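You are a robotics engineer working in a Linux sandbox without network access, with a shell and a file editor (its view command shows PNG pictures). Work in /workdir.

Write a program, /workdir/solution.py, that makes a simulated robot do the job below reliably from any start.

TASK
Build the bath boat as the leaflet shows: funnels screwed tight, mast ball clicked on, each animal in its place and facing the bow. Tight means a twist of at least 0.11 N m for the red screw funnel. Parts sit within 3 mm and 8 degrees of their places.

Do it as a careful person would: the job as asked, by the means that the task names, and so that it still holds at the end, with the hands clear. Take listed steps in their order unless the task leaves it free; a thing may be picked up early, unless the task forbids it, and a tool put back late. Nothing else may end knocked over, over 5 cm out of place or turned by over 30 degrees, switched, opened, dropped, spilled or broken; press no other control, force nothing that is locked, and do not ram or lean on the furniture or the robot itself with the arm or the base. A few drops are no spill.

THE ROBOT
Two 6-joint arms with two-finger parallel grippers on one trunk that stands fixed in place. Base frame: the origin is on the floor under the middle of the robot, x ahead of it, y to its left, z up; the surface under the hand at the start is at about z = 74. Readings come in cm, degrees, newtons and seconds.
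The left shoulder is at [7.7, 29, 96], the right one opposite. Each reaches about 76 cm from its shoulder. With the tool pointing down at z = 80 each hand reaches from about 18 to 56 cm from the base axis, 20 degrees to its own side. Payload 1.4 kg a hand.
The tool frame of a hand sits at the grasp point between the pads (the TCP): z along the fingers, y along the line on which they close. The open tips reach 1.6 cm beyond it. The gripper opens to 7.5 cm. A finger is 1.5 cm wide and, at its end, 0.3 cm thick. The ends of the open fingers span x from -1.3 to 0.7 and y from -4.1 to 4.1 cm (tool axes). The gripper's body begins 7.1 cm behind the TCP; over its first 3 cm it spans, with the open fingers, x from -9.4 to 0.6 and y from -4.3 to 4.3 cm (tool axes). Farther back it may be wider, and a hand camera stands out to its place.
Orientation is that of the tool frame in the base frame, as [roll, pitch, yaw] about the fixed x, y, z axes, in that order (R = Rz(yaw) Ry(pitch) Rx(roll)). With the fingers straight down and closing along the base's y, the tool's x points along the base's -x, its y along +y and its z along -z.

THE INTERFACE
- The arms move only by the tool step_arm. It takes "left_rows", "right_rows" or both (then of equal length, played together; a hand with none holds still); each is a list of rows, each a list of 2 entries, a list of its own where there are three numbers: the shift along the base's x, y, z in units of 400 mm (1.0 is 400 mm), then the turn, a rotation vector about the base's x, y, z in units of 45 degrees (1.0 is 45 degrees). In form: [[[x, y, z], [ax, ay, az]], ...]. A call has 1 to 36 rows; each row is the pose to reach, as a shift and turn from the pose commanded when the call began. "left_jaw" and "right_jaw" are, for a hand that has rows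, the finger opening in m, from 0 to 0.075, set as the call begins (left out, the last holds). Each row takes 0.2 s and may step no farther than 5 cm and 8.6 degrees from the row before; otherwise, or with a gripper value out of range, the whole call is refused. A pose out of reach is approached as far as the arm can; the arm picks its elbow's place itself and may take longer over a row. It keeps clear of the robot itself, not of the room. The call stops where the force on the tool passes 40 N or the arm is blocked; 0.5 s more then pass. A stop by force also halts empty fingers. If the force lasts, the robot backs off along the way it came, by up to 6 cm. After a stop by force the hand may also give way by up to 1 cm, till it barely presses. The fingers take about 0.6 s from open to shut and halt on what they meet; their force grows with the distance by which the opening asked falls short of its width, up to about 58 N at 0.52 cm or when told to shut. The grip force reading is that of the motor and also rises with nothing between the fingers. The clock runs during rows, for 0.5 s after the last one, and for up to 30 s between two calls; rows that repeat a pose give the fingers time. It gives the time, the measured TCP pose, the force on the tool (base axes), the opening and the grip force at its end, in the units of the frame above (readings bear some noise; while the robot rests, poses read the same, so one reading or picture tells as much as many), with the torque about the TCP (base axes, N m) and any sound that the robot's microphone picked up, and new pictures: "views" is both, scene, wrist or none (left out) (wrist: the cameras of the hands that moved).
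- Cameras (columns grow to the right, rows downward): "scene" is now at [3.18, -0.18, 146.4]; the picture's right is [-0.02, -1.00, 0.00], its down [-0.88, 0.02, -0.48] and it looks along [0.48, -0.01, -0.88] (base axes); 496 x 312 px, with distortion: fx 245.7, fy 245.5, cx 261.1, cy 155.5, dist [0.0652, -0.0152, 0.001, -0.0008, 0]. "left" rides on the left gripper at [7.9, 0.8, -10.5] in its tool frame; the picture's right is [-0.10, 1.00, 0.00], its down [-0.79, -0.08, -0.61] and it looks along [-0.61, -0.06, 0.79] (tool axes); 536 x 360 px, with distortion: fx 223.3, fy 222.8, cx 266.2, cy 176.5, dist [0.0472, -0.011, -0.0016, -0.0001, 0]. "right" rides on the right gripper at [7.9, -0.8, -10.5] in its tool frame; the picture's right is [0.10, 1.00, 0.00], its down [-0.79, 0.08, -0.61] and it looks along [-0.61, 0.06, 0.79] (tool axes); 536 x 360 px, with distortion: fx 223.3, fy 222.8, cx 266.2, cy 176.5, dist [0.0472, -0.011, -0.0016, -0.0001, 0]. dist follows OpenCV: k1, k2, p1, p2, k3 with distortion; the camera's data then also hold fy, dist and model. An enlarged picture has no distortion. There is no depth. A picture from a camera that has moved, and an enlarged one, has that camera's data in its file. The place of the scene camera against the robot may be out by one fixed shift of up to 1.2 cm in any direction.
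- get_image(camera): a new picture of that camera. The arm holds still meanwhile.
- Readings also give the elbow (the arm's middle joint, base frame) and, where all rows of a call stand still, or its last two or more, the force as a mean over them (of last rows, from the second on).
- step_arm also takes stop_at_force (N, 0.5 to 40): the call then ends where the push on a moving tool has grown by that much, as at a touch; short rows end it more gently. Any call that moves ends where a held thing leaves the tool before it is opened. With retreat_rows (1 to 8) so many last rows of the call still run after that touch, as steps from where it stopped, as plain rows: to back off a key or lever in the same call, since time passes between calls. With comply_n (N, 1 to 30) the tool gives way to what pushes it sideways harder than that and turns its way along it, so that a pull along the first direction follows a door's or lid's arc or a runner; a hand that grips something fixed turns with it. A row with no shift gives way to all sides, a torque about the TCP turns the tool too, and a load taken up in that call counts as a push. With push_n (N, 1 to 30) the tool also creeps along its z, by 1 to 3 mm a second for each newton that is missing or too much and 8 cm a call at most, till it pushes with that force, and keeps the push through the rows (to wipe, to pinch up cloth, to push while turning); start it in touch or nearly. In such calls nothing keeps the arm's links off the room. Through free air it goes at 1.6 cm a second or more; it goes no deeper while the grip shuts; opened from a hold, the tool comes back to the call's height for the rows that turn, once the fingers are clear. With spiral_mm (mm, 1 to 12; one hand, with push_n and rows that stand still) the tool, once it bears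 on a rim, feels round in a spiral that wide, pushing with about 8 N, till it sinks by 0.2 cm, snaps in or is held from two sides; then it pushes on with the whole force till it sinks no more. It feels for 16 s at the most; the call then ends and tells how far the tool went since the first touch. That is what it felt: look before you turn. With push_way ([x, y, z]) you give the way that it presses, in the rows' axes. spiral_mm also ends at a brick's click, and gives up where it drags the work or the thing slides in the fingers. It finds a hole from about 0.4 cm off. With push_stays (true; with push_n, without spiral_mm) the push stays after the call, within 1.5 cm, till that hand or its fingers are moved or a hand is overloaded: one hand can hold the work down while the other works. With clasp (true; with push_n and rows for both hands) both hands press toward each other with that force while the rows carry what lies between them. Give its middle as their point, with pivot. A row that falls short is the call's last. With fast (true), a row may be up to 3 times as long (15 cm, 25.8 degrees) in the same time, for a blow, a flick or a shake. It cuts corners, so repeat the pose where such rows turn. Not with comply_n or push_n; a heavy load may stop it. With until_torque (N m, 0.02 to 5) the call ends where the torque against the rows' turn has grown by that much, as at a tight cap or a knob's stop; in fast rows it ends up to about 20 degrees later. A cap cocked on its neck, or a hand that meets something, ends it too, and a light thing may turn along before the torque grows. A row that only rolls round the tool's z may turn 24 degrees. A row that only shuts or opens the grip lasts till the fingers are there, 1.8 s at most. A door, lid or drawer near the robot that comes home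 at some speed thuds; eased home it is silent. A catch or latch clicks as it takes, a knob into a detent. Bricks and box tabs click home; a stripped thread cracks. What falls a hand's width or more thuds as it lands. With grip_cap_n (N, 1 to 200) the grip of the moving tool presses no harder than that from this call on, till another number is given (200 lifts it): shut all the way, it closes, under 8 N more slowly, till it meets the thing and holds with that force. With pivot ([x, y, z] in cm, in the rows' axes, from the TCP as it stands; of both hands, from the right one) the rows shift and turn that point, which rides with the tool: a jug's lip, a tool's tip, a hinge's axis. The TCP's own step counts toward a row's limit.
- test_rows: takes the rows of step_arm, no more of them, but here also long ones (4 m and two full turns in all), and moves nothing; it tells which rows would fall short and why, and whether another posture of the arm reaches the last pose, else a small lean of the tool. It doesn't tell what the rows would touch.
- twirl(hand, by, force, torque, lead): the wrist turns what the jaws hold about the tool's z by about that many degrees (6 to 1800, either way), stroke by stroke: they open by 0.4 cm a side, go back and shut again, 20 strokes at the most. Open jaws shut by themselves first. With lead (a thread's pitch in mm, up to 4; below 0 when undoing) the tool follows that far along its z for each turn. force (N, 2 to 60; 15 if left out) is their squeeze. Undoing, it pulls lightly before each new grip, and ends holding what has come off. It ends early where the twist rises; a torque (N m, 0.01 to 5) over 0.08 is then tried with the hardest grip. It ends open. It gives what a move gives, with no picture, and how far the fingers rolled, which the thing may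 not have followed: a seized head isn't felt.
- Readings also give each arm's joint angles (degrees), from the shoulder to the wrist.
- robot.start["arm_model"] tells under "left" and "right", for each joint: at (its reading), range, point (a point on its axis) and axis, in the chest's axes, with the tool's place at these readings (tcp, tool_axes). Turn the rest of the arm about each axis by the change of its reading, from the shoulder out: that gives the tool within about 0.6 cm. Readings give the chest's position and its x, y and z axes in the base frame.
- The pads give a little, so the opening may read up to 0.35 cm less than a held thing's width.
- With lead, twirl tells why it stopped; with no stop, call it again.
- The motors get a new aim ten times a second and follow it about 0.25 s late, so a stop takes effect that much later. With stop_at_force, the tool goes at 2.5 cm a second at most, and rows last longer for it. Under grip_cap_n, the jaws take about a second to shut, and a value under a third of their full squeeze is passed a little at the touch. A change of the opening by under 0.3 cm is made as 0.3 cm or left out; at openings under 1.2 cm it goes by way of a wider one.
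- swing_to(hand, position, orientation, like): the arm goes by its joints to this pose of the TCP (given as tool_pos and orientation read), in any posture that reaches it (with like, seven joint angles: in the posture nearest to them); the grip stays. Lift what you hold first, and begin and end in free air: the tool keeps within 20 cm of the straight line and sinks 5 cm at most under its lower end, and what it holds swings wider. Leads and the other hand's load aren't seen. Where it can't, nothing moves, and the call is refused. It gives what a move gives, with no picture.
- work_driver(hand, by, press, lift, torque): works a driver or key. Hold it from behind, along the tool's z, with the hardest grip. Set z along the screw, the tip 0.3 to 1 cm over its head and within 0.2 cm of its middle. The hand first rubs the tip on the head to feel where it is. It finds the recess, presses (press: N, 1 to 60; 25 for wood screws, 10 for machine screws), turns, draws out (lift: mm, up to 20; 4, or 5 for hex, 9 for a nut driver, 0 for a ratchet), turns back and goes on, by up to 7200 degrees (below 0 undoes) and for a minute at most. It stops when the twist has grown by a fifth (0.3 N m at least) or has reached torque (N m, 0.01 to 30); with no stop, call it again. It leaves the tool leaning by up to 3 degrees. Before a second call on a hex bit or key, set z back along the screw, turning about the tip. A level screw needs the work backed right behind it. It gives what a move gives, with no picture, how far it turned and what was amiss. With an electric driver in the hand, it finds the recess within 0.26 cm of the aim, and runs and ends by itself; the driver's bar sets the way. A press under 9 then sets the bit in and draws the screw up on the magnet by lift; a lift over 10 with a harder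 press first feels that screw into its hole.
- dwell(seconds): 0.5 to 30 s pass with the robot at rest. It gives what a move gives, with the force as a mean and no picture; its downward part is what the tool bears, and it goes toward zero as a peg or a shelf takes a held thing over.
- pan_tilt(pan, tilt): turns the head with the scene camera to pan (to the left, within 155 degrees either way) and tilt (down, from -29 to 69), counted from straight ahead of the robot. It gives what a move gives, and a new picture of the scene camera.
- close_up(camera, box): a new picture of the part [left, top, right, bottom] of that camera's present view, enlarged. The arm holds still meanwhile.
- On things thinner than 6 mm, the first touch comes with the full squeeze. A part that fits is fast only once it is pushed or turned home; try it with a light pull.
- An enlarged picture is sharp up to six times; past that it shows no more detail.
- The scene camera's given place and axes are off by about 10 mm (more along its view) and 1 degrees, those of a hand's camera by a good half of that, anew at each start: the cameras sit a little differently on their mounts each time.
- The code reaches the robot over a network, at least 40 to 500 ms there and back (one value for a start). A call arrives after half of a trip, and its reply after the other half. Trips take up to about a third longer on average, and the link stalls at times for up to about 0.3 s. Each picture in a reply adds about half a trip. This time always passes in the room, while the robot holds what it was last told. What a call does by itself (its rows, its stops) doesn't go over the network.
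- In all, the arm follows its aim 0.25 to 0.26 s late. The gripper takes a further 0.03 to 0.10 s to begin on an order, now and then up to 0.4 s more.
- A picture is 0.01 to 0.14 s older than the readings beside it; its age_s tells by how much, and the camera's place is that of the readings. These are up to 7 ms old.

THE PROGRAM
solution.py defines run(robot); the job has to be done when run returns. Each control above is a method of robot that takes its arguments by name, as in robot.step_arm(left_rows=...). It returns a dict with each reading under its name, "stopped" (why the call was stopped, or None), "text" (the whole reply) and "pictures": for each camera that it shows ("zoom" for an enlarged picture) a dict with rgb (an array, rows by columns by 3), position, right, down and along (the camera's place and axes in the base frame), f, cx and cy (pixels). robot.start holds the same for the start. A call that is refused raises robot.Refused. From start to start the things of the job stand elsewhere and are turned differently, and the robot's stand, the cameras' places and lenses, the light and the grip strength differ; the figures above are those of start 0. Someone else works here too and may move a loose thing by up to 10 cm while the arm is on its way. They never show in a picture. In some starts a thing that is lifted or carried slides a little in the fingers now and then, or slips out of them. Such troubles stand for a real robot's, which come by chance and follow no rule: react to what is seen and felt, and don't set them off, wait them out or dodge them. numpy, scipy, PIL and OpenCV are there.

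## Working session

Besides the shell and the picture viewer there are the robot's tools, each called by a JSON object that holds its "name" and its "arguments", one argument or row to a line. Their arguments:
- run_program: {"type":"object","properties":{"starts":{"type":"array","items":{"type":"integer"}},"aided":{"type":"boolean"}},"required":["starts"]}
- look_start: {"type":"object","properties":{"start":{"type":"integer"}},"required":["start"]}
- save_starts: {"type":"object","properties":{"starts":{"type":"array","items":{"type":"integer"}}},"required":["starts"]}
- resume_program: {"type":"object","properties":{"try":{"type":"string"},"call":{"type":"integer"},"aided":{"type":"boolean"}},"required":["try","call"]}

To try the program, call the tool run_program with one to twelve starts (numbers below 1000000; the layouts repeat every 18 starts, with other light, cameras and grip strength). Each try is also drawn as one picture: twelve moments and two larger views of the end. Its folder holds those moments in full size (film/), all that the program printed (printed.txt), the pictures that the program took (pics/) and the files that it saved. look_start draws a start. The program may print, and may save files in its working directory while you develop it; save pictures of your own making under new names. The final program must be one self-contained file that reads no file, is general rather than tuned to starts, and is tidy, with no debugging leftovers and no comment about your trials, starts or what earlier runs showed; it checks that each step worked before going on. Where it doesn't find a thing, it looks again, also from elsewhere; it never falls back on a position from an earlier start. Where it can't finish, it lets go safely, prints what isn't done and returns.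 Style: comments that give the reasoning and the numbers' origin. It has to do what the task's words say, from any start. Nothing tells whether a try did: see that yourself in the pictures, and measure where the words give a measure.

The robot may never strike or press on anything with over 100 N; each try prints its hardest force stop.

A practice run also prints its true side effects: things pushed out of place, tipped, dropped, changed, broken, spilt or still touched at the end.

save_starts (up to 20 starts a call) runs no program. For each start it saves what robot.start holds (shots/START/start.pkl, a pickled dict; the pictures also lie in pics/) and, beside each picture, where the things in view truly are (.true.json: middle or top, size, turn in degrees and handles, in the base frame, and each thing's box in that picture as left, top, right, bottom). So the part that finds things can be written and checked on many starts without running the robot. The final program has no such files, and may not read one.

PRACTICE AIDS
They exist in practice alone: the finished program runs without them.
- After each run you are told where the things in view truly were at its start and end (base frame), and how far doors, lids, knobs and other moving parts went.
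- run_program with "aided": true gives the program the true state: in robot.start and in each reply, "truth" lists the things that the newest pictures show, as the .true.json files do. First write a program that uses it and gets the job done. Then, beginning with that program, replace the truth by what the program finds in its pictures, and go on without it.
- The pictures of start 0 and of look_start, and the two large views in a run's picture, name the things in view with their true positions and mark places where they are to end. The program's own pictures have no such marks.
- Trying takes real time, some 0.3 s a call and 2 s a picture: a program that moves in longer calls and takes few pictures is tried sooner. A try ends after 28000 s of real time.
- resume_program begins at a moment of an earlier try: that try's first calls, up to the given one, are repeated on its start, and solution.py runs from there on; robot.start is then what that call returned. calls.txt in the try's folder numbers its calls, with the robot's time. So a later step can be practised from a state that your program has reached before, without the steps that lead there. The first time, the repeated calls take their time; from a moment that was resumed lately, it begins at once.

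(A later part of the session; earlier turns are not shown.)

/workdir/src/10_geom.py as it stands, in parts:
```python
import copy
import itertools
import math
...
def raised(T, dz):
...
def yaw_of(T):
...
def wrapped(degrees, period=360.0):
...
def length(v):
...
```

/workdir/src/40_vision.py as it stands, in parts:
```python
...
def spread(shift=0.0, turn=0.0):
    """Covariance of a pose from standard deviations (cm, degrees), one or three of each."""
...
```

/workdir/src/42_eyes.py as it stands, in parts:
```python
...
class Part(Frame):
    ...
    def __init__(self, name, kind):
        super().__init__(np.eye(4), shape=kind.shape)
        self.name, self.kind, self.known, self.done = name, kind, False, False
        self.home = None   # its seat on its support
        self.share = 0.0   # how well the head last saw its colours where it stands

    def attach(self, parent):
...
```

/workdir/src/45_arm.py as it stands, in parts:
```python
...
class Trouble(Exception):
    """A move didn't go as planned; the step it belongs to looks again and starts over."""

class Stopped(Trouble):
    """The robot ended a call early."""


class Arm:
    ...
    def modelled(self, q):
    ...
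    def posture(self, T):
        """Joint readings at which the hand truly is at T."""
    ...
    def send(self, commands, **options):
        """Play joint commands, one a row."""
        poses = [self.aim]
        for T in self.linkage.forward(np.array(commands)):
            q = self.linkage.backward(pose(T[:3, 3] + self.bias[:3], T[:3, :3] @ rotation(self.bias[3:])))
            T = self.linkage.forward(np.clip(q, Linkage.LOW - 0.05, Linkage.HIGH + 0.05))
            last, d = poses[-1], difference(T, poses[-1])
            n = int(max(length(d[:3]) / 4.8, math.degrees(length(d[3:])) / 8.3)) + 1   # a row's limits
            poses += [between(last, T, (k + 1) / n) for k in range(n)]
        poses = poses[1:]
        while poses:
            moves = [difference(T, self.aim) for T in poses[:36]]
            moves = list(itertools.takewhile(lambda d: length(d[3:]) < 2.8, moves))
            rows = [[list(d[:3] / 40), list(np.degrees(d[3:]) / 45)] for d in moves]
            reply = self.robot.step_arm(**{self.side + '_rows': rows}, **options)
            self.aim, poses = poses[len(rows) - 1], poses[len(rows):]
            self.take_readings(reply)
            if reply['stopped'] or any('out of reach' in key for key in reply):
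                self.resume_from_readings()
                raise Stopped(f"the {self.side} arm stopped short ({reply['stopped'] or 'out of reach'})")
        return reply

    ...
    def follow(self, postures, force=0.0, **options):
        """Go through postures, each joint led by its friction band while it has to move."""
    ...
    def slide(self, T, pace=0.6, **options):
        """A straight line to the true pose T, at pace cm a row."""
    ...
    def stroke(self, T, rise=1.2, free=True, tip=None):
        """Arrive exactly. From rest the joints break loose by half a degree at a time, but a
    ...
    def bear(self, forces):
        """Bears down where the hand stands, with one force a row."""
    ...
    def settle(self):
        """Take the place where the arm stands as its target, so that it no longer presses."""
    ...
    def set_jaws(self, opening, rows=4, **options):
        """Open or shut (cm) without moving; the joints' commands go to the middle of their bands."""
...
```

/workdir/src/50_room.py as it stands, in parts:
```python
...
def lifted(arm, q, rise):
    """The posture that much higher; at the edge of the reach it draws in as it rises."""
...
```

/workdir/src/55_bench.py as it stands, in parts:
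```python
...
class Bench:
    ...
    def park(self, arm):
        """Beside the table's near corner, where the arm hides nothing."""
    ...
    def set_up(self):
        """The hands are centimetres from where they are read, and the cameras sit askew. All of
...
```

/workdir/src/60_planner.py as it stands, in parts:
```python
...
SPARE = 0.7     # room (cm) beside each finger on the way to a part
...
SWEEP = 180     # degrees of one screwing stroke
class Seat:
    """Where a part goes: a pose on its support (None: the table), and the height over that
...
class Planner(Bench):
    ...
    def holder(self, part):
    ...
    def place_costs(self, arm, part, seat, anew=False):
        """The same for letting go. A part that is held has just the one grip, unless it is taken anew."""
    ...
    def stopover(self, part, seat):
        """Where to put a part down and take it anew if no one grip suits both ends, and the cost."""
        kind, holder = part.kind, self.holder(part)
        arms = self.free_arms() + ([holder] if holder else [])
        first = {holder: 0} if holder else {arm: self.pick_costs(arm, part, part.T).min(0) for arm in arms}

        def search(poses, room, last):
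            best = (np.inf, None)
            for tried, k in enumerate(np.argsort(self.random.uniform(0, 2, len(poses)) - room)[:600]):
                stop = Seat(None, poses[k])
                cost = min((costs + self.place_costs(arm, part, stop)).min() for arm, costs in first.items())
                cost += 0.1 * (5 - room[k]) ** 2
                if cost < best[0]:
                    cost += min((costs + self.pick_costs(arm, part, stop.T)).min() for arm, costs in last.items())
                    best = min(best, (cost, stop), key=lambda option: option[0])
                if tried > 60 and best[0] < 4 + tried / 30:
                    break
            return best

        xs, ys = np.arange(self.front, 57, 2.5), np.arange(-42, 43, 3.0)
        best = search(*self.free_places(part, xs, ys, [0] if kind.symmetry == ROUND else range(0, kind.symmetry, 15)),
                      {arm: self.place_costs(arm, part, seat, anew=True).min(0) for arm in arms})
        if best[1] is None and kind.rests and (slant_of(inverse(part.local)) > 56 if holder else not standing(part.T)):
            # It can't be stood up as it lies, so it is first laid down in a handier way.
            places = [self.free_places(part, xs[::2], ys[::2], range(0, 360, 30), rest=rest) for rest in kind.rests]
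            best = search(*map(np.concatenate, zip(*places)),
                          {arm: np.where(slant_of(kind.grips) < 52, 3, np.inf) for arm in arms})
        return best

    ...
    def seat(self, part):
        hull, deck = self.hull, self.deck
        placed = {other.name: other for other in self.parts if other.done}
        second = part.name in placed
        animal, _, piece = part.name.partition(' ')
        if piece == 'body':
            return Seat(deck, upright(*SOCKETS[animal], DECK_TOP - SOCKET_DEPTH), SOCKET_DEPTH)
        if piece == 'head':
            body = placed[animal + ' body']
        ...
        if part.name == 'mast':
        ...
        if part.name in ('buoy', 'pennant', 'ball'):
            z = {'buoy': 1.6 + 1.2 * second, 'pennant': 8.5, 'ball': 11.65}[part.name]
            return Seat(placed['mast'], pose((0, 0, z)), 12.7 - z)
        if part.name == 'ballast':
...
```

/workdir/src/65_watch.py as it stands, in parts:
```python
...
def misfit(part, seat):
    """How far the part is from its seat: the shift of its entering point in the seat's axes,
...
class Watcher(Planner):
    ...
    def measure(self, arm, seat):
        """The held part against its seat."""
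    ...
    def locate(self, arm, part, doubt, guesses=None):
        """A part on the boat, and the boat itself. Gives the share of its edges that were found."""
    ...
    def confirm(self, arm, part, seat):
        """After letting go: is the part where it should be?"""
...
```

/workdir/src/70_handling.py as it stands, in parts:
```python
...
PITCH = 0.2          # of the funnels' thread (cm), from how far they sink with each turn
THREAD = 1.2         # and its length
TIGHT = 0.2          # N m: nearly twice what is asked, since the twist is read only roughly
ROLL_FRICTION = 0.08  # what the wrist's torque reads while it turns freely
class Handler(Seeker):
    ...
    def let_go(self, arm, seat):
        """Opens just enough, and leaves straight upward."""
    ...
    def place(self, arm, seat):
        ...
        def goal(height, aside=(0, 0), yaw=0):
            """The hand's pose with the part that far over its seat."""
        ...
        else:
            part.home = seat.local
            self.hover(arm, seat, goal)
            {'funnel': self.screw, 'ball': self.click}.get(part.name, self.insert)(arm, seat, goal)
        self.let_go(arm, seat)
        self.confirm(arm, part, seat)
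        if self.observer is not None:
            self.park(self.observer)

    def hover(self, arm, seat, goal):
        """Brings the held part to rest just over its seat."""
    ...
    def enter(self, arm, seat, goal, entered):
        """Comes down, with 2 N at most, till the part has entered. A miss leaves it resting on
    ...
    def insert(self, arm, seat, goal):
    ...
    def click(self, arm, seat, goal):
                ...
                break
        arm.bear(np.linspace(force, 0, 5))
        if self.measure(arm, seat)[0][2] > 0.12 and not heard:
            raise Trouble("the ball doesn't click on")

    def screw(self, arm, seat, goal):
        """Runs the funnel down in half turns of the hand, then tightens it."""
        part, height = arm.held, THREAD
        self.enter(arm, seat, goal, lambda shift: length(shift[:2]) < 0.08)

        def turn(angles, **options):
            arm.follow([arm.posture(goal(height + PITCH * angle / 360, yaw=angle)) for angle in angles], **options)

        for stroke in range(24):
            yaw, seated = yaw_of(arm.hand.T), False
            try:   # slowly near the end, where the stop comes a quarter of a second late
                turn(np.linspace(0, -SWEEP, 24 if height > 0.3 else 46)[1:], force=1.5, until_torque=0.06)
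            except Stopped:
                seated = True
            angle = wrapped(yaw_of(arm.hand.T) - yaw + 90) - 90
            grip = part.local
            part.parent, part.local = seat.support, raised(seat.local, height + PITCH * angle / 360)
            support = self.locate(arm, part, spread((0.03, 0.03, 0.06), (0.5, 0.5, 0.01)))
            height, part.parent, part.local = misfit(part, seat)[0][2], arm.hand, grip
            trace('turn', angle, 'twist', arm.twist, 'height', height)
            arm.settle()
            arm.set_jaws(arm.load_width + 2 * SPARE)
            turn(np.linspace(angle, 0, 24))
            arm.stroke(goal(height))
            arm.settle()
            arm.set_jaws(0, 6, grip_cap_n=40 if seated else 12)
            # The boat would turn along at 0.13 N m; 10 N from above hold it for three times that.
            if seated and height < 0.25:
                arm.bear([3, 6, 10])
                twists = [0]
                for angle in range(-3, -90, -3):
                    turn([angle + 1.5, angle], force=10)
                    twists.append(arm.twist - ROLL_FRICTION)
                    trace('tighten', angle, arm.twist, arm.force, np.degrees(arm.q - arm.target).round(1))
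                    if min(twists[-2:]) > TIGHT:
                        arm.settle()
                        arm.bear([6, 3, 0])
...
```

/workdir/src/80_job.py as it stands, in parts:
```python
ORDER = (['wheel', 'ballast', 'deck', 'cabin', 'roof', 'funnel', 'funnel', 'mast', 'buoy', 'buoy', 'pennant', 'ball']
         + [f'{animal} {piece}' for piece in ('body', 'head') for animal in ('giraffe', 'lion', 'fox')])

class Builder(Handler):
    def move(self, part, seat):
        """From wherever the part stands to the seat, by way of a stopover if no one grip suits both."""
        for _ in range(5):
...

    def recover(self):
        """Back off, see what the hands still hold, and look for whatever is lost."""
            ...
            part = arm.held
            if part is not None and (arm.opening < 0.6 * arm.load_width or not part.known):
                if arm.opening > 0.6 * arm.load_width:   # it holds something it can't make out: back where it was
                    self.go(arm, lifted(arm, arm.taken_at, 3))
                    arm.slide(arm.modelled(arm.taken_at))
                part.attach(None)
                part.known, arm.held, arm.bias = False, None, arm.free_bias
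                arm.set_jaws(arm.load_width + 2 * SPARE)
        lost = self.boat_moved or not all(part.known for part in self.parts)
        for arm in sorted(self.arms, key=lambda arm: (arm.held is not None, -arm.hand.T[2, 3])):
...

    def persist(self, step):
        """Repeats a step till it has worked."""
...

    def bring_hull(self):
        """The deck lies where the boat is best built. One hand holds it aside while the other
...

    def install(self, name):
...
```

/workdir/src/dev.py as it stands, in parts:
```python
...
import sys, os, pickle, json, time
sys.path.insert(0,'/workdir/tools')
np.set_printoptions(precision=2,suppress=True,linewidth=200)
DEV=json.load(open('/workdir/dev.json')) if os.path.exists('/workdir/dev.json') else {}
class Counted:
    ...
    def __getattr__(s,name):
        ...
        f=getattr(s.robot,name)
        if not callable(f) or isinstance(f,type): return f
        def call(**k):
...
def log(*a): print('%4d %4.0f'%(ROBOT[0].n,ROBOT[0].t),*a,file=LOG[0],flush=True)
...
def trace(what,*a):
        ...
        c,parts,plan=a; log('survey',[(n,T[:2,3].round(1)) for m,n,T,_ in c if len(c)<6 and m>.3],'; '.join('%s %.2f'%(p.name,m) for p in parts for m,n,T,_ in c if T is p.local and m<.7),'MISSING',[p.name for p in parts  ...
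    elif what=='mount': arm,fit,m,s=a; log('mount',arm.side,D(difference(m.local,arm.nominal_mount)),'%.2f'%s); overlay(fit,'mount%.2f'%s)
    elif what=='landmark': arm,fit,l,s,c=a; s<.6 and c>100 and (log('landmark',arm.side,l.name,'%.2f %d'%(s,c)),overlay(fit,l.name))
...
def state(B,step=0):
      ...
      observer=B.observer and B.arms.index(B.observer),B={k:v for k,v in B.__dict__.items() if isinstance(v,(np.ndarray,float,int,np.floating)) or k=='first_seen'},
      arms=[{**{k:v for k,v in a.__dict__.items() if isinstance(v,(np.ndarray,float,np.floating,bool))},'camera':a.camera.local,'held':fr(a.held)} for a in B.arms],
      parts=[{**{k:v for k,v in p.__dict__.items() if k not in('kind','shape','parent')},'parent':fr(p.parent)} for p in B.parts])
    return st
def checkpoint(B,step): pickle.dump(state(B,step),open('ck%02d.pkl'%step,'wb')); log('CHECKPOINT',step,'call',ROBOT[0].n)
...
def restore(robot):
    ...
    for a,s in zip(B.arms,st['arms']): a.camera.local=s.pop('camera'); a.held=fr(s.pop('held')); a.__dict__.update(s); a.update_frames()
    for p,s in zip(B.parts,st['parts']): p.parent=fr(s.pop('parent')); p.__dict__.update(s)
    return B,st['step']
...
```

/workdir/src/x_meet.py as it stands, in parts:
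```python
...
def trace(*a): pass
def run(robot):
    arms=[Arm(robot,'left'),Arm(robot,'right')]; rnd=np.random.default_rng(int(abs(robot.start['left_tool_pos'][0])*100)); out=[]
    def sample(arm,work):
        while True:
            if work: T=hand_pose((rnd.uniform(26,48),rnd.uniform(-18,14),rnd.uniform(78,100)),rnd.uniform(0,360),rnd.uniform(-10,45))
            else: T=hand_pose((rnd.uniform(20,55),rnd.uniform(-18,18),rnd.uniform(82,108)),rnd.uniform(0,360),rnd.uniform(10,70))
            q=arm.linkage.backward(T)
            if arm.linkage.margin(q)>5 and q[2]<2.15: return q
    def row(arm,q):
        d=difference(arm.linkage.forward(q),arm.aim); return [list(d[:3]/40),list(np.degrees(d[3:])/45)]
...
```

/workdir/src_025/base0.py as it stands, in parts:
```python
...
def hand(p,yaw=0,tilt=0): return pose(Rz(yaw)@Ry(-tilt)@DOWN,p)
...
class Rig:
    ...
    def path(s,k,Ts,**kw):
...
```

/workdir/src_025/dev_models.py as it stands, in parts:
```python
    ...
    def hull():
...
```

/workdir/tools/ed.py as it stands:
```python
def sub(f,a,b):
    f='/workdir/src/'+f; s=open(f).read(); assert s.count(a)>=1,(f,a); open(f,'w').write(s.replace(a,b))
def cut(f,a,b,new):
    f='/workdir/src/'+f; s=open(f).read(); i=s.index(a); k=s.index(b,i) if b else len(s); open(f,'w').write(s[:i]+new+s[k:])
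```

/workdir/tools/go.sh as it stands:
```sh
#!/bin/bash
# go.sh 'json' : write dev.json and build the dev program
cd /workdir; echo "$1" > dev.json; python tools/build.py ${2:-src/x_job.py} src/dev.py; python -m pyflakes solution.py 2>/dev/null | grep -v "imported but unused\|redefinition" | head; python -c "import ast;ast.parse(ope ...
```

```bash
cd /workdir && cat > /tmp/e2.py <<'EOF'
import sys; sys.path.insert(0,'/workdir/tools')
from ed import *
sub('60_planner.py',"'ball': 11.65}","'ball': 11.55}")
sub('45_arm.py','''class Stopped(Trouble):''','''class Failure(Exception):
    """A step can't be done, and trying again won't help."""


class Stopped(Trouble):''')
sub('45_arm.py','''            reply = self.robot.step_arm(**{self.side + '_rows': rows}, **options)
''','''            try:
                reply = self.robot.step_arm(**{self.side + '_rows': rows}, **options)
            except self.robot.Refused as refusal:
                self.settle()
                raise Trouble(f'a move was refused ({refusal})')
''')
sub('70_handling.py','''        self.let_go(arm, seat)
        self.confirm(arm, part, seat)
''','''        self.let_go(arm, seat)
        if part.done:   # felt to be tight, or heard to click
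            part.local = part.home
        else:
            self.confirm(arm, part, seat)
''')
cut('70_handling.py','''        arm.bear(np.linspace(force, 0, 5))''',None,'''        arm.bear(np.linspace(force, 0, 5))
        arm.held.done = heard or self.measure(arm, seat)[0][2] < 0.15
        if not arm.held.done:
            arm.fumbles += 1
            raise Trouble("the ball doesn't click on")

    def funnel_height(self, arm, seat, guess):
        """How far the funnel on its post has still to go."""
        part, grip = arm.held, arm.held.local
        part.parent, part.local = seat.support, raised(seat.local, guess)
        try:
            self.locate(arm, part, spread((0.03, 0.03, 0.06), (0.5, 0.5, 0.01)))
            return misfit(part, seat)[0][2]
        except Trouble:
            return guess
        finally:
            part.parent, part.local = arm.hand, grip

    def screw(self, arm, seat, goal):
        """Runs the funnel down in half turns of the hand, then tightens it. Once it is on the
        thread, the hand never rises with it: the boat would come along."""
        part, height = arm.held, THREAD
        self.enter(arm, seat, goal, lambda shift: length(shift[:2]) < 0.08)

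        def turn(angles, **options):
            """Gives whether the hand got there."""
            try:
                arm.follow([arm.posture(goal(height + PITCH * angle / 360, yaw=angle)) for angle in angles], **options)
            except Stopped:
                return False
            return True

        def tighten():
            """The boat would turn along at 0.13 N m; 10 N from above hold it for three times that."""
            arm.bear([3, 6, 10])
            twists = [0, 0]
            for angle in range(-3, -90, -3):
                if min(twists[-2:]) > TIGHT or not turn([angle + 1.5, angle], force=10):
                    break
                twists.append(arm.twist - ROLL_FRICTION)
                trace('tighten', angle, arm.twist, arm.force, np.degrees(arm.q - arm.target).round(1))
            arm.settle()
            arm.bear([6, 3, 0])
            return min(twists[-2:]) > TIGHT

        home = False
        for _ in range(24):
            yaw = yaw_of(arm.hand.T)
            if home and height < 0.25:
                part.done = tighten()
                if part.done:
                    return
            else:   # slowly near the end, since the stop comes a quarter of a second late
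                home = not turn(np.linspace(0, -SWEEP, 24 if height > 0.3 else 46)[1:], force=1.5, until_torque=0.06)
            angle = wrapped(yaw_of(arm.hand.T) - yaw + 90) - 90
            height = self.funnel_height(arm, seat, height + PITCH * angle / 360)
            trace('turn', angle, 'twist', arm.twist, 'height', height)
            arm.settle()
            arm.set_jaws(arm.load_width + 2 * SPARE)
            turn(np.linspace(angle, 0, 24))
            with contextlib.suppress(Stopped):
                arm.stroke(goal(height))
            arm.settle()
            arm.set_jaws(0, 6, grip_cap_n=40 if home else 12)
        self.let_go(arm, seat)
        raise Failure("a funnel doesn't get tight")
''')
sub('10_geom.py','import copy\n','import contextlib\nimport copy\n')

cut('80_job.py','''ORDER = (''','''class Builder''','''# The leaflet's steps.
ORDER = (['hull', 'wheel', 'ballast', 'deck', 'cabin', 'roof', 'funnel', 'funnel', 'mast', 'buoy', 'buoy', 'pennant', 'ball']
         + [f'{animal} {piece}' for piece in ('body', 'head') for animal in ('giraffe', 'lion', 'fox')])


''')
cut('80_job.py','''    def persist(self''','''    def bring_hull''','''    def to_do(self):
        names = ORDER.copy()
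        for part in self.parts:
            if part.done:
                names.remove(part.name)
        return names

    def build(self):
        """Takes the steps in their order, and repeats each till it has worked."""
        self.set_up()
        troubles, shaken = collections.Counter(), not all(part.known for part in self.parts)
        while self.to_do() or shaken:
            left = len(self.to_do())
            try:
                if shaken:
                    self.recover()
                shaken = False
                self.next_step()
            except Trouble as trouble:
                trace('TROUBLE', trouble)
                troubles[left] += 1
                if troubles[left] > PATIENCE:
                    raise Failure(trouble)
                shaken = True
        for arm in self.arms:
            self.park(arm)

    def next_step(self):
        trace('=====', len(ORDER) + 1 - len(self.to_do()), (self.to_do() + ['end'])[0])
        if not self.hull.done or self.holder(self.deck) and not self.to_do()[0] == 'deck':
            self.bring_hull()
        elif self.to_do():
            self.install(self.to_do()[0])

    def give_up(self):
        """Puts down what the hands hold, and takes them out of the way."""
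        for arm in self.arms:
            with contextlib.suppress(Trouble):
                part = arm.held
                stop = self.stopover(part, None)[1] if part is not None and part.known else None
                if stop is not None:
                    self.place(arm, stop)
            with contextlib.suppress(Trouble):
                if arm.held is not None:
                    self.put_back(arm)
                self.park(arm)

''')
sub('80_job.py','''                if arm.opening > 0.6 * arm.load_width:   # it holds something it can't make out: back where it was
                    self.go(arm, lifted(arm, arm.taken_at, 3))
                    arm.slide(arm.modelled(arm.taken_at))
                part.attach(None)
                part.known, arm.held, arm.bias = False, None, arm.free_bias
                arm.set_jaws(arm.load_width + 2 * SPARE)
''','''                self.put_back(arm)
''')
sub('80_job.py','''    def recover(self):''','''    def put_back(self, arm):
        """Whatever the fingers still hold goes back to where it was taken, to be looked for anew."""
        part = arm.held
        if arm.opening > 0.6 * arm.load_width:
            self.go(arm, lifted(arm, arm.taken_at, 3))
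            arm.slide(arm.modelled(arm.taken_at))
        part.attach(None)
        part.known, arm.held, arm.bias = False, None, arm.free_bias
        arm.set_jaws(arm.load_width + 2 * SPARE)
        arm.slide(arm.modelled(lifted(arm, arm.target, 3)))

    def recover(self):''')
sub('80_job.py','''            if part is not None and (arm.opening < 0.6 * arm.load_width or not part.known):
''','''            if part is not None and part.done:
                self.let_go(arm, Seat(part.support, part.home))
            elif part is not None and (arm.opening < 0.6 * arm.load_width or not part.known):
''')
sub('80_job.py','''

class Builder''','''PATIENCE = 8   # troubles in one step


class Builder''')
sub('70_handling.py','''            part.home = seat.local
''','''            part.support, part.home = seat.support, seat.local
''')
sub('42_eyes.py','''        self.home = None   # its seat on its support
''','''        self.support = self.home = None   # what it goes on, and its seat there
''')
sub('10_geom.py','import contextlib\n','import collections\nimport contextlib\n')
sub('60_planner.py','''                      {arm: self.place_costs(arm, part, seat, anew=True).min(0) for arm in arms})''','''                      {arm: self.place_costs(arm, part, seat, anew=True).min(0) if seat else 0 for arm in arms})''')
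open('/workdir/src/90_run.py','w').write('''def run(robot):
    builder = Builder(robot)
    try:
        builder.build()
        print('The boat is built.')
    except (Failure, Trouble) as reason:
        builder.give_up()
        print(f"Stopped: {reason}. Not done: {', '.join(builder.to_do()) or 'nothing'}.")
''')
EOF
python /tmp/e2.py; cat tools/build.py; sed -n 1,200p src/50_room.py | grep -n "def \|^[A-Z_]* =" 
```

```text
import sys,glob
# usage: build.py [extra dev files...]; only= prefix list
parts=sorted(glob.glob('/workdir/src/[0-9][0-9]_*.py'))
args=sys.argv[1:]
if args and args[0].startswith('upto'): parts=[p for p in parts if int(p.split('/')[-1][:2])<=int(args[0][4:])]; args=args[1:]
open('/workdir/solution.py','w').write('\n\n\n'.join(open(p).read().strip('\n') for p in parts+args)+'\n')
8:ROBOT_COLUMNS = np.array([(4, 0, 1, 0, 92, 9.5, 38, 0), (0, 0, 1, 0, 160, 7, 7, 7), (6, 30, 1, 0, 103, 5.5, 5.5, 5.5),
11:BERTH = 4.0
14:def hand_spheres():
30:HAND = hand_spheres()
33:def part_columns(part):
46:def hand_middles(T, opening):
53:def arm_spheres(arm, q, opening, load=None):
65:def arm_columns(arm, postures, berth=BERTH):
74:def clearance(middles, radii, columns, horizon=3.0):
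91:def over_table(middles, radii):
95:def lifted(arm, q, rise):
105:def route(arm, goal, columns, wanted=2.5):
109:    def room(a, b, n):
113:    def climbs(q):
```

```bash
cd /workdir && cat > src/x_job.py <<'EOF'
CUR=[None]
def run(robot):
    B,step=restore(robot); CUR[0]=B
    ORDER[:]=[n for n in ORDER if n not in DEV.get('skip',[])]
    if step: B.set_up=lambda:None
    else: log('=====',0,'setup')
    try:
        B.build(); log('BUILT'); print('BUILT')
    except (Failure,Trouble) as e:
        log('FAILED',e); print('FAILED',B.to_do()[:1],e)
        if 'until' not in str(e): B.give_up()
EOF
python - <<'EOF'
import sys; sys.path.insert(0,'/workdir/tools')
from ed import *
sub('dev.py',"if k not in('kind','shape','parent')},'parent':fr(p.parent)}","if k not in('kind','shape','parent','support')},'parent':fr(p.parent),'support':fr(p.support)}")
sub('dev.py',"p.parent=fr(s.pop('parent')); p.__dict__","p.parent=fr(s.pop('parent')); p.support=fr(s.pop('support',None)); p.__dict__")
sub('dev.py',"    elif what=='mount':","""    elif what=='=====':
        if getattr(CUR[0],'at',None)!=a[0]: CUR[0].at=a[0]; checkpoint(CUR[0],a[0]); log(what,*a)
        if a[0]>=DEV.get('until',99): raise Failure('until')
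    elif what=='mount':""")
sub('dev.py',"if isinstance(v,(np.ndarray,float,np.floating,bool))}","if isinstance(v,(np.ndarray,float,np.floating,int))}")
sub('dev.py',"        if not callable(f) or isinstance(f,type): return f","        if not callable(f) or isinstance(f,type): return f")
EOF
cat tools/replay.py; tools/go.sh '{}'; python tools/t22.py 3 2>&1 | tail -3 | cut -c1-200
```

```text
# offline replay of one vision step from snaps.pkl:  B,args,kw=bench(run,snap)
import os; os.environ['OFFLINE']='1'
from lib import *
import lib
from picmap import picmap
QUIET=[False]
class Fake:
    def __init__(s,d,start,n): s.m=picmap(d); s.start=start; s.n=n; s.t=0
    def pic(s,key):
        s.n+=1; f=s.m[s.n]; data=json.load(open(f+'.json')); data['rgb']=cv2.imread(f+'.png')[...,::-1]; return {'pictures':{key:data}}
    def get_image(s,camera): return s.pic(camera)
    def close_up(s,camera,box): return s.pic('zoom')
def snaps(d):
    out=[]
    with open(d+'/snaps.pkl','rb') as f:
        while True:
            try: out.append(pickle.load(f))
            except EOFError: return out
CACHE={}
def bench(d,st):
    if d not in CACHE:
        ck=pickle.load(open(sorted(glob.glob(d+'/ck*.pkl'))[0],'rb')); r=Fake(d,ck['start'],0); B=Builder(r); B.head=Eye(r,'scene',Frame(ck['headT']),ck['head']); B.all=list(B.parts); CACHE[d]=B
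    B=CACHE[d]; B.robot.n=st['n']; lib.ROBOT[0]=B.robot; st=pickle.loads(pickle.dumps(st))
    B.parts=[]
    for s in st['parts']: B.parts.append(next(p for p in B.all if p.name==s['name'] and p not in B.parts))
    fr=lambda f:None if f is None else B.parts[f[1]] if f[0]=='part' else B.arms[f[1]].hand
    B.__dict__.update(st['B']); B.head.frame.local=st['headT']; B.observer=None if st.get('observer') is None else B.arms[st['observer']]
    for a,s in zip(B.arms,st['arms']): a.camera.local=s.pop('camera'); a.held=fr(s.pop('held')); a.__dict__.update(s); a.update_frames()
    for p,s in zip(B.parts,st['parts']): p.parent=fr(s.pop('parent')); p.__dict__.update(s)
    args=[B.arms[x[1]] if x[0]=='arm' else B.parts[x[1]] if x[0]=='part' else Seat(None if x[1] is None else B.parts[x[1]],*x[2:]) if x[0]=='seat' else x[1] for x in st['args']]
    return B,args,st['kw']
def name_of(st):
    for x in st['args']:
        if x[0]=='part': return st['parts'][x[1]]['name']
    if st['args']:
        h=st['arms'][st['args'][0][1]]['held']; return h and st['parts'][h[1]]['name']
src=open('/workdir/src/dev.py').read()
exec(src[src.index('ROBOT=[None]'):src.index('def check(b)')],vars(lib)); lib.LOG[0]=sys.stdout
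os.makedirs('/workdir/off',exist_ok=True); os.chdir('/workdir/off')
def quiet(): lib.LOG[0]=open(os.devnull,'w'); lib.overlay=lambda *a:None
  File "/workdir/tools/t22.py", line 17, in <module>
    p=next(p for p in B.parts if p.name==k and not p.done); seat=B.seat(p); kind=p.kind; park()
StopIteration
```

```bash
cd /workdir && sed -i 's/in ORDER/in ORDER[1:]/; s/enumerate(ORDER)/enumerate(ORDER[1:])/' tools/t22.py tools/t15.py && sed -i "s/p.parent=fr(s.pop('parent')); p.__dict__/p.parent=fr(s.pop('parent')); p.support=fr(s.pop('support',None)); p.__dict__/" tools/replay.py && python tools/t22.py 3 2>&1 | tail -3 | cut -c1-200; tools/go.sh '{}'
```

```text
  giraffe head  right place 0.5 (other 5.0) direct inf tilt   0 yaw  -45 | obs -4.0 q [-22  34  61  42  46  37] dist 30 elev 20 cross 64 0.4s
  lion head     right place 2.6 (other 3.9) direct 10.6 tilt   7 yaw  107 | obs -3.9 q [-19 -23 113  49   9  10] dist 37 elev 30 cross 95 0.4s
  fox head      left  place 4.2 (other 6.4) direct 6.5 tilt  20 yaw -135 | obs -3.7 q [ 49 -25 123  43 -15 -17] dist 32 elev 26 cross 112 0.9s
```

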